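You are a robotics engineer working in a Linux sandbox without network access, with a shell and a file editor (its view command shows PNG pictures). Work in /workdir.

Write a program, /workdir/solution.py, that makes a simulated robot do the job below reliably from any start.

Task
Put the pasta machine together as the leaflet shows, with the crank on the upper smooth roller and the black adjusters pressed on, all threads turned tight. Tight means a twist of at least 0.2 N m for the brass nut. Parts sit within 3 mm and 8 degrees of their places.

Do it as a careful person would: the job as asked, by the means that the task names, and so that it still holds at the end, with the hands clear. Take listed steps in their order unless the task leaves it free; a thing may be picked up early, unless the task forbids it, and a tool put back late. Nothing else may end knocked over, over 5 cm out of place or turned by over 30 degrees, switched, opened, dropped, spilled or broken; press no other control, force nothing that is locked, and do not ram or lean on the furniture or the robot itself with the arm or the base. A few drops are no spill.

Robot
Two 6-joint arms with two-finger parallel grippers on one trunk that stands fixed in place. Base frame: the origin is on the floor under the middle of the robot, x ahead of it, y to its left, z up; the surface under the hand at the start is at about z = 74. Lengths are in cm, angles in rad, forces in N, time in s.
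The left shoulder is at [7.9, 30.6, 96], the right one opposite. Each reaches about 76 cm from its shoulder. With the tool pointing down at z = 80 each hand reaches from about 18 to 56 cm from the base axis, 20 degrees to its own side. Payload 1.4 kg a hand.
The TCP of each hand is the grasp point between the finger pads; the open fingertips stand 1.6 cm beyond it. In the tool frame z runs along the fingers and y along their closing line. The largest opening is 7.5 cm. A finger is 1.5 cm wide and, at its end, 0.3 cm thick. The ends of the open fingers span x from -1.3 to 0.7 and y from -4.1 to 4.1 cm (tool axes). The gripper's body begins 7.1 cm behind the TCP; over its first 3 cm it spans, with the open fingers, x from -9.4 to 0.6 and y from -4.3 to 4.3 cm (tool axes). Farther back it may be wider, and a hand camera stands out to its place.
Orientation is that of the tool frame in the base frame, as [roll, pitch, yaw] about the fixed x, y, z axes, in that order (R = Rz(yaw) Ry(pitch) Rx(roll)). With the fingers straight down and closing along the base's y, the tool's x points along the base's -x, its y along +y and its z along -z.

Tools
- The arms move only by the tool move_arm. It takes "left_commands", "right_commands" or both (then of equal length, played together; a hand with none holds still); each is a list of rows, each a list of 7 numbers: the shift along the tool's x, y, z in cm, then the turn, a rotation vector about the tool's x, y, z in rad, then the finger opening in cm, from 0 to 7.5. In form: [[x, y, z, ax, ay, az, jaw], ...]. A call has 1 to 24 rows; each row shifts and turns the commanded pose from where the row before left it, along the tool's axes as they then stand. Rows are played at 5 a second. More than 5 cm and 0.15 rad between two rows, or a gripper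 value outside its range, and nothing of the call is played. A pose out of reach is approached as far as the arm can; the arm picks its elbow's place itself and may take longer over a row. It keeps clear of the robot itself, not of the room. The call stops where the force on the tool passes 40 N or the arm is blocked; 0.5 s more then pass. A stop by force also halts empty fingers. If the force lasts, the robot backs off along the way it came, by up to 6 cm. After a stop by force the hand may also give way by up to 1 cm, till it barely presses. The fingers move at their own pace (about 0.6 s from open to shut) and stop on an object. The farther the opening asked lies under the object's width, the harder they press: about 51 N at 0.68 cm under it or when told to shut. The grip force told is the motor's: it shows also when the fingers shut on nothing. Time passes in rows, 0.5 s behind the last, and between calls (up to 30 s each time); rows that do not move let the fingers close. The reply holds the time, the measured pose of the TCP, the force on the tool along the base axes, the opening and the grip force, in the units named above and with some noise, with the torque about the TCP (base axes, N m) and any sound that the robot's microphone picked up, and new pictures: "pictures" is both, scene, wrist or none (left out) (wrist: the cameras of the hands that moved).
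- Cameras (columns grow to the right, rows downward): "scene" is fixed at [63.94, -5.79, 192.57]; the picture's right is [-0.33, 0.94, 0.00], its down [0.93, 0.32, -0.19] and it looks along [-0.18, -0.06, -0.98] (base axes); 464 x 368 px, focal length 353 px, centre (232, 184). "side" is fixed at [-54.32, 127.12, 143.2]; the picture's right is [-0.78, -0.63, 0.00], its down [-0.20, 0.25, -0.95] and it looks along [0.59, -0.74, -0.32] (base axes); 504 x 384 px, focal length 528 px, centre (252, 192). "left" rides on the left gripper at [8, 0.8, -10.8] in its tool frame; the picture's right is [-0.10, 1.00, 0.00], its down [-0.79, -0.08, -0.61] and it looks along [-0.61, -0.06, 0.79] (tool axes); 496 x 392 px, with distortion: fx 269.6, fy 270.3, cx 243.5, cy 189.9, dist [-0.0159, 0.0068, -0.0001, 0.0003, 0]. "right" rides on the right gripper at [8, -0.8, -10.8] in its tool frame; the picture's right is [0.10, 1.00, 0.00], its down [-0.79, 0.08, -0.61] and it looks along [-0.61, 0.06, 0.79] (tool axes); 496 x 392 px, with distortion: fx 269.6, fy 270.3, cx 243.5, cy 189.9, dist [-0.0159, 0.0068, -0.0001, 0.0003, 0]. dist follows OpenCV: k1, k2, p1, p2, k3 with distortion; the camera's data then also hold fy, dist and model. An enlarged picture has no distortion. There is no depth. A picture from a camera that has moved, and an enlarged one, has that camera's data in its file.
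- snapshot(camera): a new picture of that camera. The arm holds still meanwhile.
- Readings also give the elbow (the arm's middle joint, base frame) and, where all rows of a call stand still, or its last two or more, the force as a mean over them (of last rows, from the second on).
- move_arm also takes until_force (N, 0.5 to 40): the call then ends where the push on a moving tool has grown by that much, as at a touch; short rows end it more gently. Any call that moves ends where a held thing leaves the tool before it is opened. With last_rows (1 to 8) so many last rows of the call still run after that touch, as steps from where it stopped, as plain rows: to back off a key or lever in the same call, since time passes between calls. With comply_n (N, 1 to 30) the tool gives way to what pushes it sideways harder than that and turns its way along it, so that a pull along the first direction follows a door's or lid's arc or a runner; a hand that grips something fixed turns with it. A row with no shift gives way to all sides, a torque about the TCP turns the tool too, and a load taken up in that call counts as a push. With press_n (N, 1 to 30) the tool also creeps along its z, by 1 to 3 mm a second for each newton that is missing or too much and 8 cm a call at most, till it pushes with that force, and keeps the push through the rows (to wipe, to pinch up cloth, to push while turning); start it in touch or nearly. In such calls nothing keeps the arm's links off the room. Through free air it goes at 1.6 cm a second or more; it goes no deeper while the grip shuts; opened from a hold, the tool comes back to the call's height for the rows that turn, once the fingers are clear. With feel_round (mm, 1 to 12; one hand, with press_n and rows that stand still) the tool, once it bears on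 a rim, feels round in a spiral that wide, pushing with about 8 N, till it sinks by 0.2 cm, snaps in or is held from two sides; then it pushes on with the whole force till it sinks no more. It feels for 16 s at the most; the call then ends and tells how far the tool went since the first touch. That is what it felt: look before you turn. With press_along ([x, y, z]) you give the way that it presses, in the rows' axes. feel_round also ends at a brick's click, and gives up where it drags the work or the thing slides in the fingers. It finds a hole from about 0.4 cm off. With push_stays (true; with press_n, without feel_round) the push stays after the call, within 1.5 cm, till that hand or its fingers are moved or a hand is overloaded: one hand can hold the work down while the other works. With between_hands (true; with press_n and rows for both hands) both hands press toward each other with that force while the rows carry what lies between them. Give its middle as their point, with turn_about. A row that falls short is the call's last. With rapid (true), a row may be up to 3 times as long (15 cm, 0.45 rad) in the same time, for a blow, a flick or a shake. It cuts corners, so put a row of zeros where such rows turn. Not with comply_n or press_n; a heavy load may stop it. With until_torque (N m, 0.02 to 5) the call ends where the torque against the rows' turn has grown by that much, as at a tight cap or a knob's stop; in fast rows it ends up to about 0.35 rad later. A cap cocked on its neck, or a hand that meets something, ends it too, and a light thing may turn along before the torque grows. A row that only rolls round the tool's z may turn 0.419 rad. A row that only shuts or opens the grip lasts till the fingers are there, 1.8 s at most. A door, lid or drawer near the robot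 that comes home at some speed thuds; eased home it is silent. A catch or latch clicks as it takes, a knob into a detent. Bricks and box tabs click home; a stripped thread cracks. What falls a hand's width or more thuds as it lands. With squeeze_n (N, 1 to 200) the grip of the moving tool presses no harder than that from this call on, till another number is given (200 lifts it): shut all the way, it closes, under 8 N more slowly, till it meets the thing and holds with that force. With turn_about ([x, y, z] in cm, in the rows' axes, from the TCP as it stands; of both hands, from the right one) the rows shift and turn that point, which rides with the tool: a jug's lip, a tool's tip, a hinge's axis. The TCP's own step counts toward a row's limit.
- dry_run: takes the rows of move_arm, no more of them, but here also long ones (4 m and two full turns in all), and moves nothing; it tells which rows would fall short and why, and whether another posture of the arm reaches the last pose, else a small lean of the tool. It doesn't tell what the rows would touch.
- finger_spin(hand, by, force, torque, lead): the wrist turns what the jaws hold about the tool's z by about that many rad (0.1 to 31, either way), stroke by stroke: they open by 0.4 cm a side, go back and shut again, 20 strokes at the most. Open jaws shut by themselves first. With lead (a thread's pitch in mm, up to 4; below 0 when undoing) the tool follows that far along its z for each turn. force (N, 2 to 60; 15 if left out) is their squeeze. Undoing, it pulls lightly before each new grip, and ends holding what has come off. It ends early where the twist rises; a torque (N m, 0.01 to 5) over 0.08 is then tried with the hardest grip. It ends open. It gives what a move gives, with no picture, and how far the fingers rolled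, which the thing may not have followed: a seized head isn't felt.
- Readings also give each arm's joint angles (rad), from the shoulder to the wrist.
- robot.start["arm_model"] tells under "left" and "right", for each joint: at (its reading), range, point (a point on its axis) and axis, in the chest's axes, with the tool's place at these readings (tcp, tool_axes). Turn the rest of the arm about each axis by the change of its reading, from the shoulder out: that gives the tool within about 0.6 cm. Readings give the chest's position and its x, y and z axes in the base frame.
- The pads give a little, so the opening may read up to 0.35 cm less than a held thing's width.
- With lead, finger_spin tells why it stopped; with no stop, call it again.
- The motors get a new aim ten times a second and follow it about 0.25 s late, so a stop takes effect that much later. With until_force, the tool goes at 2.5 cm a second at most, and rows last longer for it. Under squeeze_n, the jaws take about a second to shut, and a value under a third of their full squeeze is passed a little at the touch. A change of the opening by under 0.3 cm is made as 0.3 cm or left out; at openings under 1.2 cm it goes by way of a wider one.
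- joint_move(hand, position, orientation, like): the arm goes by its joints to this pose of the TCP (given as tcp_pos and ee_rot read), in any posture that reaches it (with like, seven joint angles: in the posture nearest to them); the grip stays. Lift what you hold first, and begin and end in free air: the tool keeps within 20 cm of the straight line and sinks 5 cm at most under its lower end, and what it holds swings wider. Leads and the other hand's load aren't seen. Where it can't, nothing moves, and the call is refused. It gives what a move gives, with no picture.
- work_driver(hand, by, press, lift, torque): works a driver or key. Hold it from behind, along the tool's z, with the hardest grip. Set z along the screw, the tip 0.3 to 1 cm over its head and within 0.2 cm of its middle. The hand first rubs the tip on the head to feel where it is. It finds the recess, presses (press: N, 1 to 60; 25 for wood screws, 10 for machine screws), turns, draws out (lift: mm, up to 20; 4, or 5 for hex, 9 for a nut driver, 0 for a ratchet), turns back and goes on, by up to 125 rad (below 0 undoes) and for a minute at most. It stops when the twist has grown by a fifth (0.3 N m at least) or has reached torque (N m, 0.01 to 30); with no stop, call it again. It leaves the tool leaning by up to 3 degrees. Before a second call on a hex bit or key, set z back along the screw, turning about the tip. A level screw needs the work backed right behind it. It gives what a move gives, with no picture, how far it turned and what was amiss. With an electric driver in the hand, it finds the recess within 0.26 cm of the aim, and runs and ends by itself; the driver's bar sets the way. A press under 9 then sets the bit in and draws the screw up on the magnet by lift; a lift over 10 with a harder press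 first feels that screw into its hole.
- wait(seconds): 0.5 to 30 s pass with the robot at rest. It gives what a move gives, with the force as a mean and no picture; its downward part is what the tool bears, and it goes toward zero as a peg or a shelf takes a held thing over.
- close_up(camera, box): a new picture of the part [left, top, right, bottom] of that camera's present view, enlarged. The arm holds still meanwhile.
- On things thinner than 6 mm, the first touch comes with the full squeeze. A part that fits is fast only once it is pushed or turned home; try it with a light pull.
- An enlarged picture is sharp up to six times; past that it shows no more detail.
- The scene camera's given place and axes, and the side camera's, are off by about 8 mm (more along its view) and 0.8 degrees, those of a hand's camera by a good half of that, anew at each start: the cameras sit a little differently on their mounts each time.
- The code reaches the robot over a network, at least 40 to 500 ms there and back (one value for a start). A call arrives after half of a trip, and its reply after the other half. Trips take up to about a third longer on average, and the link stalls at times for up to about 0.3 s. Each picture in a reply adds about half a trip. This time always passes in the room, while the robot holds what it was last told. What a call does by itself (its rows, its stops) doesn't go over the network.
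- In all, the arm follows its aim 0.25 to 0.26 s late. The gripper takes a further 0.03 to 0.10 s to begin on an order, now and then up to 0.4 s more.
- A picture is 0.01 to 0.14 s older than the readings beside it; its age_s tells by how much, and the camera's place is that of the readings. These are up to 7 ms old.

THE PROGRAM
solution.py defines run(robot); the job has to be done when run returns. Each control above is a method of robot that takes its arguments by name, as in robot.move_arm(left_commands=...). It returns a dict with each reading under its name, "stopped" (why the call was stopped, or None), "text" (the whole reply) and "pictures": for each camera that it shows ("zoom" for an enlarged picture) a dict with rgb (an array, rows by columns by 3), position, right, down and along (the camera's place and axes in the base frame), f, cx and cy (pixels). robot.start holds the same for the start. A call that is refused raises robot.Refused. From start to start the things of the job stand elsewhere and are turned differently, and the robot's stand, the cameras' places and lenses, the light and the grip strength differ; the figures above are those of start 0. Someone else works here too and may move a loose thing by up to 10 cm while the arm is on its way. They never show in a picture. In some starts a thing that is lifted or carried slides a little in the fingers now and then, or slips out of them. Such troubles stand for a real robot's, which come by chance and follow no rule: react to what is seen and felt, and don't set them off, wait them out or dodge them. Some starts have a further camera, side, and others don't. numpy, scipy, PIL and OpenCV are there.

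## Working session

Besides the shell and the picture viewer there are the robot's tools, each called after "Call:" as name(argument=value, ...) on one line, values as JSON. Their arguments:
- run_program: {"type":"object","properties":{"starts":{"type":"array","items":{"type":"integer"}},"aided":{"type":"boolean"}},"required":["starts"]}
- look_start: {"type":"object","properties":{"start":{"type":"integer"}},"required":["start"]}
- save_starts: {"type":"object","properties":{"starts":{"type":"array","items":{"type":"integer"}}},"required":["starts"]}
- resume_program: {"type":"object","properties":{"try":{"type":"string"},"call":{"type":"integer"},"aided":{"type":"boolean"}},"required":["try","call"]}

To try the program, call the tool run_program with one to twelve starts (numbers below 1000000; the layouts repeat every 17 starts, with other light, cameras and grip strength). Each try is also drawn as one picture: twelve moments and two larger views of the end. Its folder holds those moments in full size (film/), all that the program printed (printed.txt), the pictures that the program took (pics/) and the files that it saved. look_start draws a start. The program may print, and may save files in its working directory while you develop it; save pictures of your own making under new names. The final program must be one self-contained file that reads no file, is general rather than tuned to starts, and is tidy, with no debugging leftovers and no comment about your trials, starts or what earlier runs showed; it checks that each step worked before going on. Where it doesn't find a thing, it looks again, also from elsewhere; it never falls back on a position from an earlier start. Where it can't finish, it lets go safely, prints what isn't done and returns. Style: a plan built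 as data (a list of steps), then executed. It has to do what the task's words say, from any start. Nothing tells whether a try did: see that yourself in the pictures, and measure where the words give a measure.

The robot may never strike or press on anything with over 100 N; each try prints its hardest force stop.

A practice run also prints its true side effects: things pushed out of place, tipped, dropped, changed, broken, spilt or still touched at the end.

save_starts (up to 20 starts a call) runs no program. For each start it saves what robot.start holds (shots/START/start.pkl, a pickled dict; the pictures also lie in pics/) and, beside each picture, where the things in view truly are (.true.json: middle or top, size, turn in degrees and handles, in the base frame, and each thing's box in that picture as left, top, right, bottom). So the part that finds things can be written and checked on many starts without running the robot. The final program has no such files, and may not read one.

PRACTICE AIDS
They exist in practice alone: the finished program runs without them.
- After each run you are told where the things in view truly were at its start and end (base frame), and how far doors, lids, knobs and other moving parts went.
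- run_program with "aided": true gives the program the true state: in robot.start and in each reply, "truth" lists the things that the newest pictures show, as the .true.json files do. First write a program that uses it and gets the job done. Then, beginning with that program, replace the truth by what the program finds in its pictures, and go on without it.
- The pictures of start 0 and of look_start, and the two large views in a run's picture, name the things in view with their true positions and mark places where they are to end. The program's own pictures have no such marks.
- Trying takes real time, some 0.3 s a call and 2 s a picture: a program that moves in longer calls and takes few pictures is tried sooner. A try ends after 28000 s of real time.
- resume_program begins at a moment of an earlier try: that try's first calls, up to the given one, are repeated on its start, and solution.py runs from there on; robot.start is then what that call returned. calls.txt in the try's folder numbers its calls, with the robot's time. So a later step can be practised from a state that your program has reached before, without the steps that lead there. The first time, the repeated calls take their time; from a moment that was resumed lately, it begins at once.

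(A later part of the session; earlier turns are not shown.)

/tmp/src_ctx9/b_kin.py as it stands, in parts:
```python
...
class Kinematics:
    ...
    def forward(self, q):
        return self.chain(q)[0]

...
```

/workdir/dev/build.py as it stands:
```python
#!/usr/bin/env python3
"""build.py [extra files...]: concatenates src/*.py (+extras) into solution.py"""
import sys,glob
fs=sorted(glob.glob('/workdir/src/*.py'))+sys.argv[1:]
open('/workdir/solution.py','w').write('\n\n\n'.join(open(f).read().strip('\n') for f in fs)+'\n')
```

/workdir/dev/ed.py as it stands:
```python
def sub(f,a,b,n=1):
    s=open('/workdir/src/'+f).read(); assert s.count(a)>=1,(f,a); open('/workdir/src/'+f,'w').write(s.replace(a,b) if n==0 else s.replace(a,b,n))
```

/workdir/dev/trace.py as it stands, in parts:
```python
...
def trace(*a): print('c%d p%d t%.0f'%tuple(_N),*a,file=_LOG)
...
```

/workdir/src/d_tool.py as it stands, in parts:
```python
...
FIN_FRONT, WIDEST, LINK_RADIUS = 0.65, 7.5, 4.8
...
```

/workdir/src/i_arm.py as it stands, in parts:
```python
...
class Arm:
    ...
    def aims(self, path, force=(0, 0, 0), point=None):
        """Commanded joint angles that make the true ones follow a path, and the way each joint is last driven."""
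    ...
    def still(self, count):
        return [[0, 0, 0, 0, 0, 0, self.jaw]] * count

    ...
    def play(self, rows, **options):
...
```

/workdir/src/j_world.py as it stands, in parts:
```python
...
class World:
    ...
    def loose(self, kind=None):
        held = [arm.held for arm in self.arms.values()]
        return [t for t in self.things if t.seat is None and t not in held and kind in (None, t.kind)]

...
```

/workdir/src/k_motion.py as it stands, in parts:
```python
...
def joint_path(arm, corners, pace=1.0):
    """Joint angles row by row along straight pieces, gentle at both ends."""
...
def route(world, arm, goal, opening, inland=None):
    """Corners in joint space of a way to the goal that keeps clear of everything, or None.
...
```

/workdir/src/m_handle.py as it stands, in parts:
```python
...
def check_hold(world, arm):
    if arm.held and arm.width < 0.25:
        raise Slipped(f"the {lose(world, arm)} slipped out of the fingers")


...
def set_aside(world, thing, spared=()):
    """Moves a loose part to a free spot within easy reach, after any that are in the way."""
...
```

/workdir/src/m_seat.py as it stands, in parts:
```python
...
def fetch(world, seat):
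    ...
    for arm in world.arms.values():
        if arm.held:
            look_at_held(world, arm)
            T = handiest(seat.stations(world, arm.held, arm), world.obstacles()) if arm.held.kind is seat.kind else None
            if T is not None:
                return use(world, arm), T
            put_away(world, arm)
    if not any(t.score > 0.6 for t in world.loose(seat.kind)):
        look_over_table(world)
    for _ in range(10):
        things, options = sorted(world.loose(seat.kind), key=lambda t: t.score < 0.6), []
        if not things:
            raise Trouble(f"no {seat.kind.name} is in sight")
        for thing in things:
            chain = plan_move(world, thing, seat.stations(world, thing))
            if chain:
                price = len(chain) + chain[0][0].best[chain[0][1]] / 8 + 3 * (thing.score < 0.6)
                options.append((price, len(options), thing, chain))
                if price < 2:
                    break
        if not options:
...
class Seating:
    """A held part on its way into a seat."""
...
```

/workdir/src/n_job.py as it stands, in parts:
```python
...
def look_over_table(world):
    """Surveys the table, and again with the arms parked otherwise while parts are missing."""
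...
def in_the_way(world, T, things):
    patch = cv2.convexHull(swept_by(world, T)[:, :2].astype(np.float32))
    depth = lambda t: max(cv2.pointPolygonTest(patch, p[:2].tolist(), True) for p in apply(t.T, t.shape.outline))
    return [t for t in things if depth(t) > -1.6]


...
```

```bash
cd /workdir; cat src/k_motion.py src/g_kinds.py
```

```text
# ---------------------------------------------------------------- moving about without touching anything

def clearance(world, arm, tools, opening, solids, carried=None):
    """For each tool pose the least distance from arm, hand and carried points to table, things and the other arm."""
    tools = np.reshape(tools, (-1, 4, 4))
    centres, radii = arm.balls(tools, opening)
    own = np.inf
    if carried is not None:
        points = carried @ tools[:, :3, :3].transpose(0, 2, 1) + tools[:, None, :3, 3]
        own = np.linalg.norm(points[:, :, None] - centres[:, None, radii == LINK_RADIUS][:, :, :5], axis=3).min((1, 2)) - LINK_RADIUS - 1
        centres, radii = np.concatenate([centres, points], 1), np.concatenate([radii, np.full(len(carried), 0.3)])
    right, left = world.sides
    room = np.minimum.reduce([centres[..., 2] - world.level, centres[..., 1] - right, left - centres[..., 1]]) - radii
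    small = radii < 2
    for chosen, within in ((small, 4.5), (~small, 8.0)):
        points = centres[:, chosen].reshape(-1, 3)
        distance = solids.distance(points, within).reshape(len(tools), -1) - radii[chosen]
        room[:, chosen] = np.minimum(room[:, chosen], distance)
    return np.minimum(room.min(1), own)


def arm_room(arm, tools):
    other = arm.partner
    mine, radii = arm.balls(tools, arm.width)
    theirs, sizes = other.balls(other.tool, other.width)
    a, b = radii > 1.1, sizes > 1.1
    apart = np.linalg.norm(mine[:, a, None] - theirs[0, b], axis=3) - radii[a, None] - sizes[b]
    return apart.min((1, 2))


def joint_path(arm, corners, pace=1.0):
    """Joint angles row by row along straight pieces, gentle at both ends."""
    dense = np.vstack([np.linspace(a, b, 12, endpoint=False) for a, b in zip(corners, corners[1:])] + [corners[-1]])
    poses = [arm.kin.forward(q) for q in dense]
    rows = np.cumsum([0] + [max(d / 3.6, a / 0.125, 1e-9) for d, a in map(gap, poses, poses[1:])]) / pace
    ease = np.array([0.25, 0.85])
    marks = np.concatenate([ease, np.linspace(0.85, rows[-1] - 0.85, math.ceil(rows[-1] - 1.7) + 1)[1:-1], rows[-1] - ease[::-1], rows[-1:]]) \
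        if rows[-1] > 2.2 else rows[-1] * np.array([0.15, 0.5, 0.85, 1])
    return np.stack([np.interp(marks, rows, column) for column in dense.T], 1)


def route(world, arm, goal, opening, inland=None):
    """Corners in joint space of a way to the goal that keeps clear of everything, or None.

    With inland, a held part stays that far inside the table's edge, or as far as it is at the ends of the way."""
    start, end = arm.q, arm.kin.solve(goal)[0][0]
    solids = world.obstacles()
    carried = apply(arm.grasp, arm.held.shape.outline) if arm.held else None
    room = lambda tools: np.minimum(clearance(world, arm, tools, opening, solids, carried), arm_room(arm, tools) - 2)
    ends = np.array([arm.tool, goal])
    slack = room(ends) - 0.25
    depth = lambda tools: world.inland((tools @ arm.grasp @ pose(arm.held.shape.centre))[:, :3, 3]).min()
    inland = inland and min(inland, depth(ends) - 1.5)

    def drawn_off(q, back, height):
        T = arm.kin.forward(q) @ shift(z=-back)
        straight, margin, _ = arm.kin.solve(np.array([moved(T, (0, 0, height)), T]))
        if margin[0] > 0.03 or margin[1] < 0:
            return np.clip(straight[0], *arm.kin.limits.T)
        return straight[1] - np.eye(6)[1] * height / max(30.0, np.linalg.norm(T[:2, 3] - arm.kin.root[:2]))

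    def is_clear(a, b):
        count = 2 + int(np.abs(b - a) @ (50, 50, 40, 25, 20, 10) / 2.0)
        tools = np.array([arm.kin.forward(q) for q in np.linspace(a, b, min(count, 45))])
        away = np.linalg.norm(tools[:, None, :3, 3] - ends[:, :3, 3], axis=2)
        return (inland is None or depth(tools) > inland) and (room(tools) >= np.minimum(2.0, (slack + 0.08 * away).min(1))).all()

    def ways_out(q):
        """Lists of corners that lead from an end of the way into open air, each with its length."""
        ways = []
        for back in (0, 3, 7):
            way = [q, drawn_off(q, back, 0)][:1 + bool(back)]
            if len(way) == 1 or is_clear(*way):
                ways.append((1.5 * back, way))
                for height in (4, 8, 13, 19, 26):
                    way = way + [drawn_off(q, back, height)]
                    if not is_clear(*way[-2:]):
                        break
                    ways.append((1.5 * back + height, way))
        return ways

    if is_clear(start, end):
        return [start, end]
    pairs = sorted(itertools.product(ways_out(start), ways_out(end)), key=lambda pair: pair[0][0] + pair[1][0])
    for (_, out), (_, back) in pairs[1:25] + pairs[25::5]:
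        if is_clear(out[-1], back[-1]):
            return out + back[::-1]
    middle = arm.kin.solve(tool_pose(arm.kin.root + ((36, 0, 6) if inland else (26, 0, 8)), 0, 0.3))[0][0]
    halves = []
    for q in (start, end):
        via = np.concatenate([q[:1], middle[1:]])
        halves.append(next((way + [via] for _, way in sorted(ways_out(q), key=lambda item: item[0]) if is_clear(way[-1], via)), None))
    return halves[0] + halves[1][::-1] if all(halves) and is_clear(halves[0][-1], halves[1][-1]) else None


def travel(world, arm, goal, opening=None, rest=1):
    """Takes the hand to a pose through free air; the other arm makes way if it has to."""
    opening = arm.jaw if opening is None else opening
    wide = arm.width if arm.held else max(opening, arm.width)
    steady(world, arm)
    find_way = lambda: arm.held and route(world, arm, goal, wide, 9.0) or route(world, arm, goal, wide)
    corners = find_way() if arm_room(arm, goal)[0] > 4 or is_parked(arm.partner) else None
    if corners is None and not is_parked(arm.partner):
        park(world, arm.partner)
        corners = find_way()
    arm.jaw = float(min(opening, WIDEST))
    go_along(world, arm, corners, rest)


class NoWay(Trouble):
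    """No route keeps clear of everything."""


def go_along(world, arm, corners, rest=1):
    if corners is None:
        raise NoWay(f"the {arm.hand} arm finds no free way")
    arrived = arm.follow(joint_path(arm, corners), rest=rest)
    check_hold(world, arm)
    if not arrived:
        raise Trouble(f"the {arm.hand} arm was stopped on its way")
    steady(world, arm)


def steady(world, arm):
    """Gives an arm whose commanded pose is in doubt a known one, if it has room for that."""
    carried = apply(arm.grasp, arm.held.shape.outline) if arm.held else None
    if (arm.adrift or arm.calls > 16) and clearance(world, arm, arm.tool, arm.width, world.obstacles(), carried)[0] > 1.2:
        arm.anchor()
        check_hold(world, arm)


def parking_poses(arm):
    """Poses with the hand drawn in high beside its shoulder."""
    outward = -arm.kin.side
    places = ((0.2, 18), (0.7, 18), (-0.5, 18), (-1.0, 16), (-1.45, 15))
    return [tool_pose(arm.kin.root + (radius * math.cos(a), outward * radius * math.sin(a), 4), outward * a, 0.1) for a, radius in places]


def is_parked(arm):
    return gap(arm.tool, parking_poses(arm)[0])[0] < 3


def park(world, arm):
    if not is_parked(arm):
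        steady(world, arm)
        go_along(world, arm, route(world, arm, parking_poses(arm)[0], arm.width))


def clear_the_view(world, unseen):
    """Parks both arms where they hide least from the scene camera, above all of what is unseen; gives what they hide."""
    view = world.expected_view()
    weight = (world.work_area(view) & ~world.work_area(view, 22)) * (1 + 20 * unseen)
    for arm in world.arms.values():
        poses = parking_poses(arm)
        hidden = [(world.arm_mask(view, [(arm, T)]) * weight).sum() + 30 * k for k, T in enumerate(poses)]
        travel(world, arm, poses[np.argmin(hidden + 1e9 * (arm_room(arm, np.array(poses)) < 8))])
    return world.arm_mask(view, [(arm, arm.tool) for arm in world.arms.values()])


def viewing_poses(world, arm, target, count, near=20, far=36):
    """Random tool poses, well clear of everything, from which the hand's camera sees the target."""
    random = np.random.default_rng(int(arm.reply["time"]))
    sight, tools = arm.mount[:3, :3] @ unit((0, -0.3, 1)), []
    towards = math.atan2(*(target - arm.kin.root)[1::-1])
    for _ in range(count):
        R = tool_pose((0, 0, 0), towards + random.uniform(-1.7, 1.7), random.uniform(-0.7, 0.9), random.uniform(-0.7, 0.7))[:3, :3]
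        if (R @ sight)[2] < -0.5:
            tools.append(pose(target - random.uniform(near, far) * R @ sight - R @ arm.mount[:3, 3], R))
    tools = np.array(tools)
    q, margin, _ = arm.kin.solve(tools)
    tools = tools[(margin > 0.15) & (np.abs(q[:, 4] - QUARTER) < 1.0) & (tools[:, 2, 3] > world.level + 14)]
    return tools[np.minimum(clearance(world, arm, tools, arm.width, world.obstacles()), arm_room(arm, tools) - 3) > 2.9] if len(tools) else tools


def look_at_machine(world, arm):
    """Places the machine by a picture of a hand's camera, or else of the scene's."""
    border = 1.0 + 3 * world.calibration.doubt(arm) if arm else 8.0
    return world.sight_machine(arm, world.close_up(arm, apply(world.machine, BASE.shape.corners), border))


def confirm_machine(world, arm):
    if not look_at_machine(world, arm):
        raise Trouble("the machine is not where it was")


def look_from_elsewhere(world, arm, target):
    """Takes the hand to a nearby pose from which its camera has a free view of a point from another side."""
    tools = viewing_poses(world, arm, target, 400, 16, 26)
    eyes = (tools @ arm.mount)[:, :3, 3]
    sides = np.array([unit(eye - target) @ unit(arm.camera[:3, 3] - target) for eye in eyes])
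    costs = np.abs(arm.kin.solve(tools)[0] - arm.q).max(1) + 3 * (sides > 0.9) - 2 * (eyes[:, 2] - target[2]) / 20
    travel(world, arm, tools[costs.argmin()], rest=2)


def calibrate(world, arm, looks):
    """Looks at the machine from the poses that tell most about the arm's errors."""
    calibration = world.calibration
    park(world, arm.partner)
    tools = list(viewing_poses(world, arm, apply(world.machine, (-1.8, 0, 3)), 500))
    good = 0
    for _ in range(2 * looks):
        def worth(T):
            q = arm.kin.solve(T)[0][0]
            rows = calibration.hand_rows(arm.hand, arm.kin, q, arm.kin.holding_torque(q), T @ arm.mount)
            return np.linalg.slogdet(calibration.expect(rows) + spread(0.05, 0.1))[1] - 0.5 * np.abs(q - arm.q).max()
        if good == looks or not tools:
            break
        travel(world, arm, tools.pop(int(np.argmax([worth(T) for T in tools]))), rest=2)
        good += look_at_machine(world, arm)
    if good < looks - 1:
        raise Trouble(f"the {arm.hand} hand's camera does not make out the machine")
# ---------------------------------------------------------------- kinds of things: how they rest and how they are gripped

class Rest:
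    """One way of lying on the table, and how far a thing may depart from it when it lies on a rack.

    fee is the price of putting a thing down like this."""

    def __init__(self, shape, R=np.eye(4), turns=2 * math.pi, lift=0.0, slack=0.08, tilt=(0.4, 0.4), fee=0.0):
        self.down = shift(z=-apply(R, shape.corners)[:, 2].min()) @ R
        self.T, self.turns, self.slack, self.tilt, self.fee = moved(self.down, (0, 0, lift)), turns, slack, tilt, fee

    def spread(self, T, sideways, yaw=10.0):
        return spread((sideways, sideways, self.slack), (*self.tilt, yaw), T @ inv(self.T))


class Grip:
    """A tool pose in a part's frame, for fingers that open by slack. A poor grip serves only to bring the part to a handier place."""

    def __init__(self, T, width, slack, cost, poor, settled):
        self.T, self.width, self.slack, self.cost, self.poor, self.settled = T, width, slack, cost, poor, settled

    def room(self, solids):
        """How close the open hand comes to the part itself."""
        balls = hand_balls(self.width + self.slack)
        balls = np.vstack([balls - (0, 0, back, 0) for back in (0, 0.7, 1.5, 3)])
        return (solids.distance(apply(self.T, balls[:, :3])) - balls[:, 3]).min()


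def grips(point, closing, width, pitches, backs, approach=-EZ, cost=0.0, poor=False, skews=(0,), banks=(0,), depth=0.0, slack=1.3):
    """Grips that close on a point: skewed about the approach, banked toward one finger, tipped about the closing line
    and held back along the fingers. depth is the part's size across the closing line, which widens a skewed grip."""
    found = []
    for across, pitch, back, askew, bank in itertools.product((closing, -closing), pitches, backs, skews, banks):
        square = pose(point, np.array([np.cross(across, approach), across, approach]).T)
        reach = turn(EY, -pitch * DEG) @ shift(z=-back)
        price = cost + 3 * poor + 2 * (back - backs[0]) + abs(askew) / 10 + abs(bank) / 10
        span = width * math.cos(askew * DEG) + depth * math.sin(abs(askew) * DEG)
        found.append(Grip(square @ turn(EZ, askew * DEG) @ turn(EX, bank * DEG) @ reach, width,
                          (0.8 if poor else slack) + span - width, price, poor, square @ reach))
    return found


class Kind:
    def __init__(self, name, shape, girth, rests, grips=(), axis=EZ, order=1, weight=0.2, sure=0.65):
        self.name, self.shape, self.girth, self.weight, self.sure = name, shape, girth, weight, sure
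        solids = Solids([(shape, np.eye(4))])
        self.grips = [grip for grip in grips if grip.room(solids) > -0.1]
        self.rests = [Rest(shape, **rest) for rest in rests]
        self.twins = np.array([turn(axis, k * 2 * math.pi / order) for k in range(order)])

    def rest_of(self, T):
        return max(self.rests, key=lambda rest: (rest.T @ self.twins)[:, 2, :3].dot(T[2, :3]).max())

    def twin_nearest(self, T, reference):
        """Of the poses in which the thing looks the same, the one most like the reference."""
        poses = T @ self.twins
        return poses[np.einsum("nij,ij->n", poses[:, :3, :3], reference[:3, :3]).argmax()]


HALF, QUARTER, ROUND = math.pi, math.pi / 2, 72
SKEWS = (-32, -22, -11, 0, 11, 22, 32)
TIPS = (-56, -50, -42, -33, -22, -11, 0, 11, 22, 33, 42, 50, 56)
RIGHTING = [sign * a for a in (38, 45, 52, 70, 90, 110, 128, 135, 142, 160, 180) for sign in (1, -1)]
UPSIDE_DOWN = turn(EY, HALF)

ROD = 8.3
BASE = Kind("base", base_shape(), 3.0, [{}], [g for x in (-ROD, ROD) for a in range(0, 180, 15)
                                             for g in grips((x, 0, 5.8), rot(EZ * a * DEG) @ EX, 2.0, (42, 50), (0.3,))])
FRAME = Kind("side frame", frame_shape(), 1.0,
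             [dict(turns=HALF, lift=0.7, slack=0.3, tilt=(0.7, 1.5), fee=20.0), dict(R=turn(EY, QUARTER), tilt=(3, 3), slack=0.3, fee=12.0)],
             grips((0, 0, 7.8), EX, 1.4, TIPS, (0.0, 0.8), slack=3.6) + grips((0, 0, 7.8), EX, 1.4, TIPS, (0.0, 0.8), cost=3)
             + grips((0, 0, 6.5), EY, 5.7, RIGHTING[:10], (1.1, 1.45), poor=True)
             + [g for side in (1, -1) for z in (5.8, 8.3) for g in grips((0, 0, z), EY, 5.7, TIPS[::2], (1.3,), side * EX, z - 5, True)]
             + [g for side in (1, -1) for y in (5.37, -5.37)
                for g in grips((0, y, 7.5), EY, 2.45, TIPS[::2], (1.4,), side * EX, 4, True, (-18, 0, 18), depth=0.4)]
             + [g for point, approach in (((0, 5, 2.5), -EY), ((0, -5, 2.5), EY), ((0, 5, 6.5), -EY), ((0, -5, 6.5), EY), ((0, 0, 1.7), EZ))
                for g in grips(point, EX, 1.4, TIPS[::2], (0.4,), approach, 2, True)], order=2, weight=3.9)
RIBBED, SMOOTH = (Kind(name + " roller", roller_shape(name == "ribbed"), 1.0, [dict(lift=0.8, slack=0.7, tilt=(0.1, 2))],
                       grips((0, 0, 0), EY, 2.6, TIPS[2:-2], (0.4, 0.8))
                       + [g for x in (-6, -3, 0, 3, 6) for g in grips((x, 0, 0), EY, 2.6, (-42, -20, 0, 20, 42), (0.7, 1.3), cost=abs(x) / 2, poor=True)],
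                       EX, ROUND, weight, sure=0.55) for name, weight in (("ribbed", 3.0), ("smooth", 4.2)))
BLOCK = Kind("slide block", block_shape(), 0.6,
             [dict(turns=HALF), dict(R=turn(EX, QUARTER), tilt=(6, 0.4), fee=8.0), dict(R=turn(EY, QUARTER), tilt=(0.4, 6), fee=12.0),
              dict(R=UPSIDE_DOWN, turns=HALF, fee=12.0)],
             grips((0, 0, 1.6), EX, 2.4, TIPS, (0.8, 1.15))
             + [g for closing, width, depth in ((EX, 2.4, 1.9), (EY, 1.9, 2.4))
                for g in grips((0, 0, 1.6), closing, width, (0, 22, 42, 50, 54), (1.0, 1.4), poor=True, skews=SKEWS, depth=depth)
                + grips((0, 0, 1.75), closing, width, (50, 54), (1.0, 1.4), poor=True, skews=SKEWS[1:-1], banks=(-31, -20, 20, 31), depth=depth)
                + grips((0, 0, 1.25), closing, width, RIGHTING, (1.0, 1.45), poor=True)], order=2, weight=0.05)
BAR = Kind("top bar", bar_shape(), 0.6,
           [dict(lift=0.6, slack=0.7, tilt=(8, 3)), dict(R=turn(EY, QUARTER), fee=12.0), dict(R=turn(EY, -QUARTER), fee=12.0),
            dict(R=UPSIDE_DOWN @ turn(EX, 5.7 * DEG), tilt=(1, 3), fee=12.0), dict(R=turn(EX, QUARTER), fee=30.0)],
           grips((0, 0, 0.7), EX, 1.6, TIPS, (0.9, 1.2)) + grips((0, -2, 0.7), EX, 1.6, TIPS, (0.9, 1.2), cost=1)
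           + grips((0, 1.6, 0.7), EX, 1.6, TIPS, (0.9, 1.2), cost=1)
           + [g for a in range(-45, 46, 15) for g in grips((0, 3.5, 1.8), rot(EZ * a * DEG) @ EY, 0.6, TIPS, (1.2,), cost=abs(a) / 20, poor=True)]
           + grips((0, 3.5, 1.7), EY, 0.6, RIGHTING[:6], (1.4,), poor=True) + grips((0, 2, 0.6), EX, 1.6, RIGHTING, (1.0, 1.4), poor=True)
           + [g for side in (1, -1) for g in grips((0, 0, 0.6), EZ, 1.2, TIPS[2:-2], (1.1,), approach=side * EX, poor=True)],
           weight=1.0)
NUT = Kind("brass nut", nut_shape(), 0.7, [dict(turns=0), dict(R=turn(EY, QUARTER), fee=8.0), dict(R=UPSIDE_DOWN, turns=0, fee=12.0)],
           grips((0, 0, 1.35), EX, 2.44, TIPS, (0.8, 1.15)) + grips((0, 0, 1.2), EX, 2.44, RIGHTING, (1.0, 1.45), poor=True), order=ROUND)
GUARD = Kind("gear guard", guard_shape(), 1.2, [{}] + [dict(R=turn(axis, side * QUARTER), fee=12.0) for axis in (EY, EX) for side in (1, -1)],
             grips((-0.85, 0, 10.0), EX, 0.94, TIPS, (0.9, 1.2)) + grips((-0.85, 0, 10.0), EY, 5.0, TIPS, (0.9, 1.2), cost=0.5)
             + grips((-0.85, 0, 9.9), EY, 5.0, RIGHTING[:10], (1.45,), poor=True)
             + grips((-0.85, 0, 10.0), EX, 0.94, RIGHTING[6:10], (0.9,), poor=True), weight=1.0)
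ADJUSTER = Kind("adjuster", adjuster_shape(), 0.6, [dict(R=turn(EY, QUARTER), tilt=(0.4, 6)), dict(turns=0), dict(R=UPSIDE_DOWN, turns=0, fee=12.0)],
                grips((0, 0, 2.7), EX, 2.3, (0, *range(-135, -29, 15), *range(30, 136, 15)), (0.3, 0.8, 1.1))
                + grips((0, 0, 2.5), EX, 2.3, RIGHTING[12:], (1.0, 1.4), poor=True), order=ROUND, weight=0.1)
CRANK = Kind("crank", crank_shape(), 0.7, [dict(R=turn(EX, side * QUARTER)) for side in (1, -1)],
             [g for side in (1, -1) for g in grips((5.6, 0, -5.5), EZ, 2.0, TIPS[2:-2], (0.8, 1.0), -side * EY)
              + grips((5.6, 0, -5.5), EZ, 2.0, TIPS, (1.2,), -side * EY, poor=True, skews=(-20, 0, 20), depth=2.0)
              + grips((2.95, 0, -2.8), EX, 0.5, TIPS, (1.1,), -side * EY, poor=True, skews=(-20, 0, 20), depth=2.0)], weight=0.8, sure=0.6)
ROLLER_RACK = Kind("roller rack", roller_rack_shape(), 2.5, [dict(turns=HALF)])
FRAME_RACK = Kind("frame rack", frame_rack_shape(), 1.0, [dict(turns=HALF)])
BAR_RACK = Kind("bar rack", bar_rack_shape(), 0.5, [dict(turns=HALF)])
KIT = {GUARD: 1, FRAME: 2, RIBBED: 2, SMOOTH: 2, BAR: 2, CRANK: 1, BLOCK: 4, NUT: 2, ADJUSTER: 2, ROLLER_RACK: 1, FRAME_RACK: 1, BAR_RACK: 1}
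```

```bash
cd /workdir/dev; python3 - <<E
from ed import sub
sub('m_seat.py', """        look_over_table(world)
    for _ in range(10):
""", """        look_over_table(world)
    for thing in in_the_way(world, world.machine, [t for t in world.loose() if t.fell and t.score > 0.6]):
        set_aside(world, thing)
    for _ in range(10):
""")
sub('k_motion.py', """    arm.jaw = float(min(opening, WIDEST))
    go_along""", """    if corners is None:
        world.letdowns.append((arm, goal))
    arm.jaw = float(min(opening, WIDEST))
    go_along""")
E
cd ..; for d in runs/04[0-5]_* runs/03[5-9]_*; do grep -B3 "LOST" $d/log.txt 2>/dev/null | grep -v "DROP" | awk -v d=$d '/LOST/{print d, $0}' ; done | cut -c1-110 | grep -v 045_ ; cat dev/trace.py | head -80
```

```text
runs/041_start52 c141 p62 t268 LOST adjuster [37.31 -7.46 88.61]
runs/041_start53 c783 p174 t1451 LOST crank [28.55 -2.71 77.84]
runs/041_start55 c165 p63 t313 LOST side frame [50.23 13.5  83.35]
runs/043_start60 c204 p61 t446 LOST side frame [ 59.15 -19.25  90.17]
runs/043_start60 c484 p128 t1016 LOST slide block [36.96  7.41 90.86]
runs/043_start61 c278 p98 t513 LOST ribbed roller [47.35 38.65 95.81]
runs/044_start67 c129 p48 t264 LOST side frame [45.01 -8.23 95.56]
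import pickle, sys, os, traceback
np.set_printoptions(precision=2,suppress=True,linewidth=200)
cv2.setNumThreads(1)
_LOG=open('log.txt','w',buffering=1); _REC=open('rec.pkl','wb'); _T0=time.time(); _N=[0,0,0.0]
def trace(*a): print('c%d p%d t%.0f'%tuple(_N),*a,file=_LOG)
def record(*a): pickle.dump(a,_REC); _REC.flush()
class Counted:
    def __init__(s,r): s.r=r; s.start=r.start; s.Refused=r.Refused
    def __getattr__(s,n):
        def call(**k):
            _N[0]+=1; out=getattr(s.r,n)(**k); _N[1]+=bool(out.get('pictures')); _N[2]=out.get('time',_N[2])
            odd=[l for l in out.get('text','').split('\n') if l and not l.startswith(('time','left_','right_','chest','stops so','left joints','right joints','picture','zoom','camera'))]
            if odd and n!='close_up' and n!='snapshot': trace('TEXT',odd,repr(out.get('heard')))
            return out
        return call
def _names():
    d={id(v):k for k,v in globals().items() if isinstance(v,(type,Kind,Shape)) and getattr(v,'__module__',__name__)==__name__}
    d.update({id(v.shape):k+'.shape' for k,v in globals().items() if isinstance(v,Kind)}); d.update({id(s):'SEATS[%d]'%k for k,s in enumerate(SEATS)}); return d
def checkpoint(world,tag):
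    if isinstance(tag,list): world._done=tag; tag=len(tag)
    names=_names()
    class P(pickle.Pickler):
        def persistent_id(s,o): return 'ROBOT' if o is world.robot else names.get(id(o))
        def reducer_override(s,o):
            return (getattr,(type(o),'__new__')) if False else NotImplemented
    with open('state_%d.pkl'%_N[0],'wb') as f: P(f,protocol=1).dump(world)
    trace('CHECKPOINT',tag,'real %.0f cpu %.0f'%(time.time()-_T0,time.process_time()))
def restore(robot,f):
    class U(pickle.Unpickler):
        def persistent_load(s,n): return robot if n=='ROBOT' else eval(n)
    return U(open(f,'rb')).load()
_run=run
def main(robot): _run(robot)
def resume(robot,f):
    world=restore(robot,f); plan=make_plan(); carry_out(world,plan,{plan[k] for k in world._done})
def run(robot):
    try: main(Counted(robot))
    except Exception: trace(traceback.format_exc()); print('CRASH')
    import resource; trace('END real %.0f cpu %.0f rss %d'%(time.time()-_T0,time.process_time(),resource.getrusage(0).ru_maxrss/1024))
def snap(tag,view,bodies):
    os.makedirs('ov',exist_ok=True); im=view.rgb[:,:,::-1].copy(); bl=Solids((b.shape,b.T) for b in bodies)
    for b in bodies:
        if b.matched:
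            e=view.visible(b.shape,b.T,bl,250)
            for p in view.project(apply(b.T,e[:,:3])): cv2.circle(im,(int(p[0]*8),int(p[1]*8)),5,(255,255,0),-1,cv2.LINE_AA,3)
    cv2.imwrite('ov/%04d_%s.jpg'%(_N[0],tag.replace(' ','_')),im)
    names=_names()
    pickle.dump(dict(rgb=cv2.imencode('.jpg',view.rgb,[cv2.IMWRITE_JPEG_QUALITY,96,cv2.IMWRITE_JPEG_SAMPLING_FACTOR,cv2.IMWRITE_JPEG_SAMPLING_FACTOR_444])[1],f=view.f,c=view.c,size=view.size,T=view.T,
        bodies=[(names.get(id(b.shape)) or b.shape.solid_list,b.T,b.matched) for b in bodies]),open('ov/%04d_%s.pkl'%(_N[0],tag.replace(' ','_')),'wb'))
def record_view(v):
    w=copy.copy(v); w.maps={}; w.paints=None; d=dict(w.__dict__); d['rgb']=cv2.imencode('.jpg',v.rgb,[cv2.IMWRITE_JPEG_QUALITY,97,cv2.IMWRITE_JPEG_SAMPLING_FACTOR,cv2.IMWRITE_JPEG_SAMPLING_FACTOR_444])[1]
    pickle.dump(d,open('view_%d.pkl'%_N[0],'wb'))
_print=print
def print(*a,file=None):
    _print(*a,file=file) if file else _print(' '.join(map(str,a))[:110])
```

```bash
cd /workdir; cat > dev/drops.py <<'E'
ODDS = {'side frame': 0.0, 'smooth roller': 0.25, 'ribbed roller': 0.25, 'slide block': 0.3, 'top bar': 0.4, 'brass nut': 0.4, 'gear guard': 0.6, 'adjuster': 0.5, 'crank': 0.7}
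_rng = np.random.default_rng()
_left = {}
_go_along = go_along
def go_along(world, arm, corners, rest=1):
    name = arm.held.kind.name if arm.held else None
    if name and corners is not None and _FINAL[0] and _left.setdefault(_FINAL[0], int(_rng.random() < ODDS[name])) > 0:
        _left[_FINAL[0]] -= 1
        path = joint_path(arm, corners); k = int(_rng.integers(2, len(path) + 1))
        rows = arm.rows(arm.aims(path[:k + 1])[0]) + arm.still(1)
        rows = [r[:6] + [arm.width + 1.0 if i >= len(rows) - 3 else r[6]] for i, r in enumerate(rows)]
        trace('DROP', name, k, len(path))
        arm.play(rows + [[0] * 6 + [arm.width + 1.0]] * 2); arm.play(arm.still(5)); arm.robot.wait(seconds=1.0)
        check_hold(world, arm)
        trace('NOT DROPPED')
        corners = route(world, arm, arm.kin.forward(corners[-1]), arm.width)
    _go_along(world, arm, corners, rest)
_FINAL = [False]
_approach = Seating.approach
def _app(self):
    _FINAL[0] = self.seat.name
    try: _approach(self)
    finally: _FINAL[0] = False
Seating.approach = _app
MOST_SETBACKS = 6
E
python3 dev/build.py dev/trace.py dev/drops.py
```

```text
(no output)
```

Call:
run_program(starts=[76,77,78,79,81,82])

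```text
start 76: the program ran to its end; ended at 744 s after 524 calls; force stops 0; side effects: none; picture: runs/046_start76/film.png
truly, at the start (base frame, cm): machine base middle [45.5, 7.8, 80.6], turned -90.0 degrees; smooth roller middle [34.8, 37.3, 76.6], turned -90.0 degrees; ribbed roller middle [41.3, 37.3, 76.6], turned -90.0 degrees; smooth roller middle [54.6, 39.8, 75.3], turned 100.0 degrees; ribbed roller middle [28.3, 37.3, 76.6], turned -90.0 degrees; slide block middle [29.7, -1.3, 75.0], turned 21.0 degrees; slide block middle [24.1, 24.8, 75.0], turned 1.0 degrees; side frame middle [57.2, -17.9, 79.9], turned -77.0 degrees; top bar middle [31.1, -12.8, 76.3], turned -89.0 degrees; slide block middle [54.1, 23.0, 75.0], turned 11.0 degrees; slide block middle [45.3, -10.7, 75.0], turned 152.0 degrees; side frame middle [58.8, -24.7, 79.9], turned -77.0 degrees; top bar middle [31.1, -18.8, 76.3], turned -89.0 degrees; gear guard middle [60.7, 6.8, 79.4], turned 23.0 degrees; crank handle middle [28.1, 14.2, 75.0], turned -86.0 degrees; brass nut middle [37.9, -28.2, 74.9], turned 164.0 degrees
truly, at the end (base frame, cm): machine base middle [41.7, 5.8, 80.6], turned -100.0 degrees; smooth roller middle [34.8, 37.3, 76.6], turned -90.0 degrees; ribbed roller middle [41.3, 37.3, 76.6], turned -90.0 degrees; smooth roller middle [54.6, 39.8, 75.3], turned 100.0 degrees; ribbed roller middle [28.3, 37.3, 76.6], turned -90.0 degrees; slide block middle [29.7, -1.3, 75.0], turned 21.0 degrees; slide block middle [24.1, 24.8, 75.0], turned 1.0 degrees; side frame middle [40.0, -4.1, 80.3], turned -99.0 degrees; top bar middle [31.1, -12.8, 76.3], turned -89.0 degrees; slide block middle [54.1, 23.0, 75.0], turned 11.0 degrees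; slide block middle [45.3, -10.7, 75.0], turned 152.0 degrees; side frame middle [46.4, -37.9, 79.1], turned -119.0 degrees; top bar middle [31.1, -18.8, 76.3], turned -89.0 degrees; gear guard middle [60.7, 6.8, 79.4], turned 23.0 degrees; crank handle middle [28.1, 14.2, 75.0], turned -86.0 degrees; brass nut middle [37.9, -28.2, 74.9], turned 164.0 degrees
fit the side frame at the guard end: the machine is not where it was
fit the side frame at the guard end: the machine is not where it was
fit the side frame at the guard end: the machine is not where it was
fit the side frame at the guard end: the machine is not where it was
fit the side frame at the guard end: the machine is not where it was
fit the side frame at the guard end: the machine is not where it was
not done: fit the side frame at the guard end; fit the lower smooth roller; fit the lower ribbed roller; fit t

start 77: the program ran to its end; ended at 2356 s after 1163 calls; force stops 0; side effects: pm block2 on the floor; picture: runs/046_start77/film.png
truly, at the start (base frame, cm): machine base middle [51.3, 11.0, 80.6], turned -91.0 degrees; smooth roller middle [39.2, 40.0, 76.6], turned -91.0 degrees; ribbed roller middle [45.7, 39.8, 76.6], turned -91.0 degrees; smooth roller middle [52.2, 39.7, 76.6], turned -91.0 degrees; ribbed roller middle [32.7, 40.1, 76.6], turned -91.0 degrees; slide block middle [72.0, 31.9, 75.0], turned -72.0 degrees; slide block middle [38.4, 17.1, 75.0], turned 123.0 degrees; side frame middle [64.9, -19.5, 79.9], turned -119.0 degrees; top bar middle [39.8, -24.9, 76.3], turned 100.0 degrees; slide block middle [33.7, 16.2, 75.0], turned 27.0 degrees; slide block middle [46.1, -9.4, 75.0], turned -63.0 degrees; side frame middle [61.5, -25.6, 79.9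], turned -119.0 degrees; top bar middle [61.1, -10.1, 75.1], turned 92.0 degrees; gear guard middle [64.0, 2.9, 79.4], turned -165.0 degrees; crank handle middle [36.6, 2.4, 75.0], turned -110.0 degrees; brass nut middle [55.4, -39.5, 74.9], turned 56.0 degrees
truly, at the end (base frame, cm): machine base middle [43.7, 3.5, 80.6], turned -93.0 degrees; smooth roller middle [47.1, 0.8, 82.1], turned -93.0 degrees; ribbed roller middle [40.1, 1.3, 79.5], turned -93.0 degrees; smooth roller middle [47.1, 0.9, 79.5], turned -93.0 degrees; ribbed roller middle [40.1, 1.3, 82.1], turned -93.0 degrees; slide block middle [47.5, 9.8, 83.6], turned -93.0 degrees; slide block middle [39.7, -6.5, 83.6], turned -93.0 degrees; side frame middle [44.0, 10.0, 80.3], turned -92.0 degrees; top bar middle [50.2, -34.1, 80.6], turned 148.0 degrees; slide block middle [35.7, 52.1, 1.2], turned -99.0 degrees; slide block middle [46.8, -6.8, 83.6], turned -93.0 degrees; side frame middle [43.3, -6.7, 80.3], turned -93.0 degrees; top bar middle [44.0, 10.0, 85.8], turned -92.0 degrees; gear guard middle [64.0, 2.9, 79.4], turned -165.0 degrees; crank handle middle [42.2, -41.6, 75.0], turned 148.0 degrees; brass nut middle [55.4, -39.5, 74.9], turned 56.0 degrees
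fit the lower smooth roller: the smooth roller slipped out of the fingers
fit the lower smooth roller: the lower smooth roller does not go in
the lower smooth roller has left the fingers
fit the lower smooth roller: the smooth roller slipped out of the fingers
the lower ribbed roller has left the fingers
fit the lower ribbed roller: the lower ribbed roller is not in its place
fit the lower ribbed roller: the fingers missed the ribbed roller
fit the lower ribbed roller: the ribbed roller is not where it was
the upper ribbed roller has left the fingers
the front slide block at the guard end has left the fingers
fit the front slide block at the crank end: the fingers missed the slide block
fit the top bar at the guard end: the top bar slipped out of the fingers
fit the top bar at the crank end: the fingers missed the top bar
fit the top bar at the crank end: no hand can get at the top bar
fit the top bar at the crank end: no hand can get at the top bar
fit the top bar at the crank end: no hand can get at the top bar
fit the top bar at the crank end: no hand can get at the top bar
fit the top bar at the crank end: no hand can get at the top bar
not done: fit the top bar at the crank end; fit the brass nut at the guard end; tighten the brass nut at the g

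start 78: the program ran to its end; ended at 2201 s after 1486 calls; force stops 0; side effects: none; picture: runs/046_start78/film.png
truly, at the start (base frame, cm): machine base middle [49.6, 11.0, 80.6], turned -88.0 degrees; smooth roller middle [61.0, 26.9, 75.3], turned -88.0 degrees; ribbed roller middle [46.0, 38.1, 76.6], turned -107.0 degrees; smooth roller middle [52.2, 36.3, 76.6], turned -107.0 degrees; ribbed roller middle [33.5, 41.8, 76.6], turned -107.0 degrees; slide block middle [34.6, 14.0, 75.0], turned -141.0 degrees; slide block middle [36.7, 21.4, 75.0], turned 138.0 degrees; side frame middle [55.6, -21.8, 79.9], turned -101.0 degrees; top bar middle [67.0, -7.2, 75.1], turned -33.0 degrees; slide block middle [61.5, 3.0, 75.0], turned -168.0 degrees; slide block middle [36.5, 7.9, 75.0], turned -103.0 degrees; side frame middle [54.2, -28.7, 79.9], turned -101.0 degrees; top bar middle [37.8, -22.2, 76.3], turned -93.0 degrees; gear guard middle [66.2, 35.0, 79.4], turned -4.0 degrees; crank handle middle [35.0, -1.2, 75.0], turned -96.0 degrees; brass nut middle [43.2, -32.5, 74.9], turned -143.0 degrees
truly, at the end (base frame, cm): machine base middle [43.1, 4.2, 80.6], turned -100.0 degrees; smooth roller middle [46.0, 1.2, 82.1], turned -100.0 degrees; ribbed roller middle [39.3, 2.4, 79.5], turned -100.0 degrees; smooth roller middle [46.1, 1.4, 79.5], turned -101.0 degrees; ribbed roller middle [39.2, 2.6, 82.1], turned -100.0 degrees; slide block middle [40.8, 11.2, 83.6], turned -101.0 degrees; slide block middle [37.8, -5.1, 83.6], turned 79.0 degrees; side frame middle [41.3, -5.7, 80.3], turned -100.0 degrees; top bar middle [41.3, -5.8, 85.8], turned -100.0 degrees; slide block middle [47.7, 9.9, 83.6], turned -100.0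 degrees; slide block middle [44.7, -6.4, 83.6], turned -100.0 degrees; side frame middle [44.3, 10.6, 80.3], turned -100.0 degrees; top bar middle [44.3, 10.6, 85.8], turned -100.0 degrees; gear guard middle [66.2, 35.0, 79.4], turned -4.0 degrees; crank handle middle [41.2, -45.0, 75.0], turned 90.0 degrees; brass nut middle [44.2, 10.6, 86.9], turned -130.0 degrees
the upper smooth roller has left the fingers
the front slide block at the crank end has left the fingers
fit the front slide block at the crank end: the slide block slipped out of the fingers
the top bar at the guard end has left the fingers
fit the top bar at the guard end: the top bar slipped out of the fingers
fit the top bar at the guard end: the fingers missed the top bar
fit the top bar at the crank end: the fingers missed the top bar
fit the top bar at the crank end: the top bar at the crank end does not go in
the brass nut at the guard end has left the fingers
fit the brass nut at the guard end: the brass nut at the guard end is not in its place
fit the brass nut at the crank end: no hand can get at the brass nut
fit the brass nut at the crank end: no hand can get at the brass nut
fit the brass nut at the crank end: no hand can get at the brass nut
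fit the brass nut at the crank end: no hand can get at the brass nut
fit the brass nut at the crank end: no hand can get at the brass nut
fit the brass nut at the crank end: no hand can get at the brass nut
not done: fit the brass nut at the crank end; tighten the brass nut at the crank end; fit the gear guard; fit

start 79: the program ran to its end; ended at 3157 s after 1708 calls; force stops 1, the hardest at 40 N; side effects: none; picture: runs/046_start79/film.png
truly, at the start (base frame, cm): machine base middle [49.9, -2.4, 80.6], turned 91.0 degrees; smooth roller middle [40.6, 27.3, 76.6], turned -89.0 degrees; ribbed roller middle [47.1, 27.4, 76.6], turned -89.0 degrees; smooth roller middle [60.7, 29.3, 75.5], turned 149.0 degrees; ribbed roller middle [34.1, 27.1, 76.6], turned -89.0 degrees; slide block middle [32.6, 2.2, 75.0], turned -62.0 degrees; slide block middle [46.8, -21.2, 75.0], turned 93.0 degrees; side frame middle [54.5, -28.7, 79.9], turned -91.0 degrees; top bar middle [41.8, -27.6, 75.8], turned 172.0 degrees; slide block middle [29.4, 27.7, 75.0], turned 158.0 degrees; slide block middle [39.1, 11.2, 75.0], turned 131.0 degrees; side frame middle [54.4, -35.7, 79.9], turned -91.0 degrees; top bar middle [51.6, -44.9, 75.1], turned 141.0 degrees; gear guard middle [65.8, 14.6, 79.4], turned 135.0 degrees; crank handle middle [35.4, -10.1, 75.0], turned -70.0 degrees; brass nut middle [65.4, -10.0, 74.9], turned -94.0 degrees
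truly, at the end (base frame, cm): machine base middle [44.4, -1.7, 80.6], turned 90.0 degrees; smooth roller middle [40.9, 0.7, 79.5], turned 90.0 degrees; ribbed roller middle [47.9, 0.7, 82.1], turned 91.0 degrees; smooth roller middle [40.9, 0.7, 82.1], turned 90.0 degrees; ribbed roller middle [48.0, 0.6, 79.5], turned 90.0 degrees; slide block middle [47.8, 8.4, 83.6], turned -90.0 degrees; slide block middle [41.0, -8.2, 83.6], turned 90.0 degrees; side frame middle [44.5, -8.2, 80.3], turned -90.0 degrees; top bar middle [44.5, -8.2, 85.8], turned 90.0 degrees; slide block middle [40.8, 8.3, 83.6], turned 90.0 degrees; slide block middle [48.0, -8.1, 83.6], turned 90.0 degrees; side frame middle [44.4, 8.4, 80.3], turned -90.0 degrees; top bar middle [44.4, 8.4, 85.8], turned -89.0 degrees; gear guard middle [44.4, -11.2, 80.6], turned 90.0 degrees; crank handle middle [41.8, -43.3, 75.0], turned -151.0 degrees; brass nut middle [44.3, 8.4, 86.9], turned -87.0 degrees
the top bar at the guard end has left the fingers
fit the top bar at the guard end: the top bar slipped out of the fingers
fit the top bar at the guard end: the fingers missed the top bar
fit the top bar at the guard end: the fingers missed the top bar
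fit the top bar at the crank end: the top bar slipped out of the fingers
fit the top bar at the crank end: the top bar is not where it was
fit the top bar at the crank end: the top bar at the crank end does not go in
the top bar at the crank end has left the fingers
fit the top bar at the crank end: the top bar slipped out of the fingers
fit the top bar at the crank end: the fingers missed the top bar
tighten the brass nut at the guard end: the hand does not settle over the nut
the brass nut at the crank end has left the fingers
fit the brass nut at the crank end: the brass nut slipped out of the fingers
the gear guard has left the fingers
fit the gear guard: the gear guard slipped out of the fingers
fit the adjuster at the crank end: the adjuster slipped out of the fingers
press home the adjuster at the crank end: the adjuster at the crank end does not snap home
press home the adjuster at the crank end: the adjuster at the crank end does not snap home
press home the adjuster at the crank end: the adjuster at the crank end does not snap home
press home the adjuster at the crank end: the adjuster at the crank end does not snap home
press home the adjuster at the crank end: the adjuster at the crank end does not snap home
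press home the adjuster at the crank end: the adjuster at the crank end does not snap home
not done: press home the adjuster at the crank end; fit the crank; settle the crank; draw the hands back

start 81: the program ran to its end; ended at 1883 s after 875 calls; force stops 0; side effects: none; picture: runs/046_start81/film.png
truly, at the start (base frame, cm): machine base middle [54.6, 2.0, 80.6], turned -92.0 degrees; smooth roller middle [43.8, 32.3, 76.6], turned -90.0 degrees; ribbed roller middle [50.3, 32.3, 76.6], turned -90.0 degrees; smooth roller middle [56.8, 32.2, 76.6], turned -90.0 degrees; ribbed roller middle [37.3, 32.3, 76.6], turned -90.0 degrees; slide block middle [65.9, 9.2, 75.0], turned 172.0 degrees; slide block middle [70.5, 4.7, 75.0], turned -74.0 degrees; side frame middle [65.0, -22.4, 79.9], turned -73.0 degrees; top bar middle [46.1, -22.3, 76.3], turned -112.0 degrees; slide block middle [73.2, -5.1, 75.0], turned 149.0 degrees; slide block middle [67.8, -8.7, 75.0], turned 178.0 degrees; side frame middle [67.1, -29.1, 79.9], turned -73.0 degrees; top bar middle [36.0, -36.0, 75.1], turned 4.0 degrees; gear guard middle [68.3, 20.3, 79.4], turned 149.0 degrees; crank handle middle [39.6, 5.6, 75.0], turned -114.0 degrees; brass nut middle [49.9, -35.5, 74.9], turned -47.0 degrees
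truly, at the end (base frame, cm): machine base middle [43.3, -1.5, 80.6], turned -91.0 degrees; smooth roller middle [46.8, -3.9, 79.5], turned -91.0 degrees; ribbed roller middle [39.8, -3.9, 82.1], turned -91.0 degrees; smooth roller middle [46.7, -3.8, 82.1], turned -91.0 degrees; ribbed roller middle [39.7, -3.7, 79.5], turned -91.0 degrees; slide block middle [46.9, 5.0, 83.7], turned -91.0 degrees; slide block middle [39.9, 5.1, 83.6], turned 89.0 degrees; side frame middle [43.4, 5.0, 80.3], turned -91.0 degrees; top bar middle [46.1, -22.3, 76.3], turned -112.0 degrees; slide block middle [39.5, -11.5, 83.6], turned 89.0 degrees; slide block middle [46.6, -11.6, 83.7], turned 89.0 degrees; side frame middle [43.1, -11.6, 80.3], turned -91.0 degrees; top bar middle [44.9, 0.9, 84.5], turned -80.0 degrees; gear guard middle [68.3, 20.3, 79.4], turned 149.0 degrees; crank handle middle [46.0, -47.0, 75.0], turned 149.0 degrees; brass nut middle [49.9, -35.5, 74.9], turned -47.0 degrees
fit the side frame at the guard end: the side frame at the guard end jams
the top bar at the guard end has left the fingers
fit the top bar at the guard end: the top bar at the guard end is not in its place
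fit the top bar at the guard end: no hand can get at the top bar
fit the top bar at the guard end: no hand can get at the top bar
fit the top bar at the guard end: no hand can get at the top bar
fit the top bar at the guard end: no hand can get at the top bar
fit the top bar at the guard end: no hand can get at the top bar
not done: fit the top bar at the guard end; fit the top bar at the crank end; fit the brass nut at the guard e

start 82: the program ran to its end; ended at 1149 s after 702 calls; force stops 0; side effects: none; picture: runs/046_start82/film.png
truly, at the start (base frame, cm): machine base middle [55.4, 6.3, 80.6], turned -89.0 degrees; smooth roller middle [45.7, 34.1, 76.6], turned -74.0 degrees; ribbed roller middle [51.9, 35.9, 76.6], turned -74.0 degrees; smooth roller middle [68.4, 43.5, 75.3], turned -83.0 degrees; ribbed roller middle [39.5, 32.2, 76.6], turned -74.0 degrees; slide block middle [67.3, 0.7, 75.0], turned 104.0 degrees; slide block middle [38.5, -13.2, 75.0], turned 165.0 degrees; side frame middle [56.3, -24.2, 79.9], turned -69.0 degrees; top bar middle [38.4, -26.6, 76.1], turned -136.0 degrees; slide block middle [77.4, 28.9, 75.0], turned 139.0 degrees; slide block middle [34.2, -13.1, 75.0], turned -180.0 degrees; side frame middle [58.8, -30.7, 79.9], turned -69.0 degrees; top bar middle [39.2, -44.0, 75.1], turned -164.0 degrees; gear guard middle [70.5, 17.0, 79.4], turned -26.0 degrees; crank handle middle [42.4, -2.1, 75.0], turned -90.0 degrees; brass nut middle [71.1, -25.3, 74.9], turned -180.0 degrees
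truly, at the end (base frame, cm): machine base middle [42.6, 4.0, 80.6], turned -91.0 degrees; smooth roller middle [78.8, 13.3, 75.3], turned -85.0 degrees; ribbed roller middle [51.9, 35.9, 76.6], turned -74.0 degrees; smooth roller middle [46.1, 1.7, 79.5], turned -91.0 degrees; ribbed roller middle [39.1, 1.9, 79.5], turned -91.0 degrees; slide block middle [72.7, -1.6, 74.9], turned 26.0 degrees; slide block middle [38.5, -13.2, 75.0], turned 165.0 degrees; side frame middle [42.4, -6.1, 80.3], turned -91.0 degrees; top bar middle [38.4, -26.6, 76.1], turned -136.0 degrees; slide block middle [77.4, 28.9, 75.0], turned 139.0 degrees; slide block middle [34.2, -13.1, 75.0], turned -180.0 degrees; side frame middle [42.7, 10.6, 80.3], turned -91.0 degrees; top bar middle [39.2, -44.0, 75.1], turned -164.0 degrees; gear guard middle [76.1, 18.1, 77.5], turned -175.0 degrees; crank handle middle [49.5, -45.9, 75.0], turned 119.0 degrees; brass nut middle [71.1, -25.3, 74.9], turned -180.0 degrees
the lower smooth roller has left the fingers
fit the lower smooth roller: the lower smooth roller is not in its place
fit the lower smooth roller: no hand can get at the smooth roller
fit the lower smooth roller: no hand can get at the smooth roller
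fit the upper smooth roller: no hand can get at the smooth roller
fit the upper smooth roller: no hand can get at the smooth roller
fit the upper smooth roller: no hand can get at the smooth roller
fit the upper smooth roller: no hand can get at the smooth roller
fit the upper smooth roller: no hand can get at the smooth roller
fit the upper smooth roller: no hand can get at the smooth roller
not done: fit the upper smooth roller; fit the upper ribbed roller; fit the rear slide block at the guard end;
```

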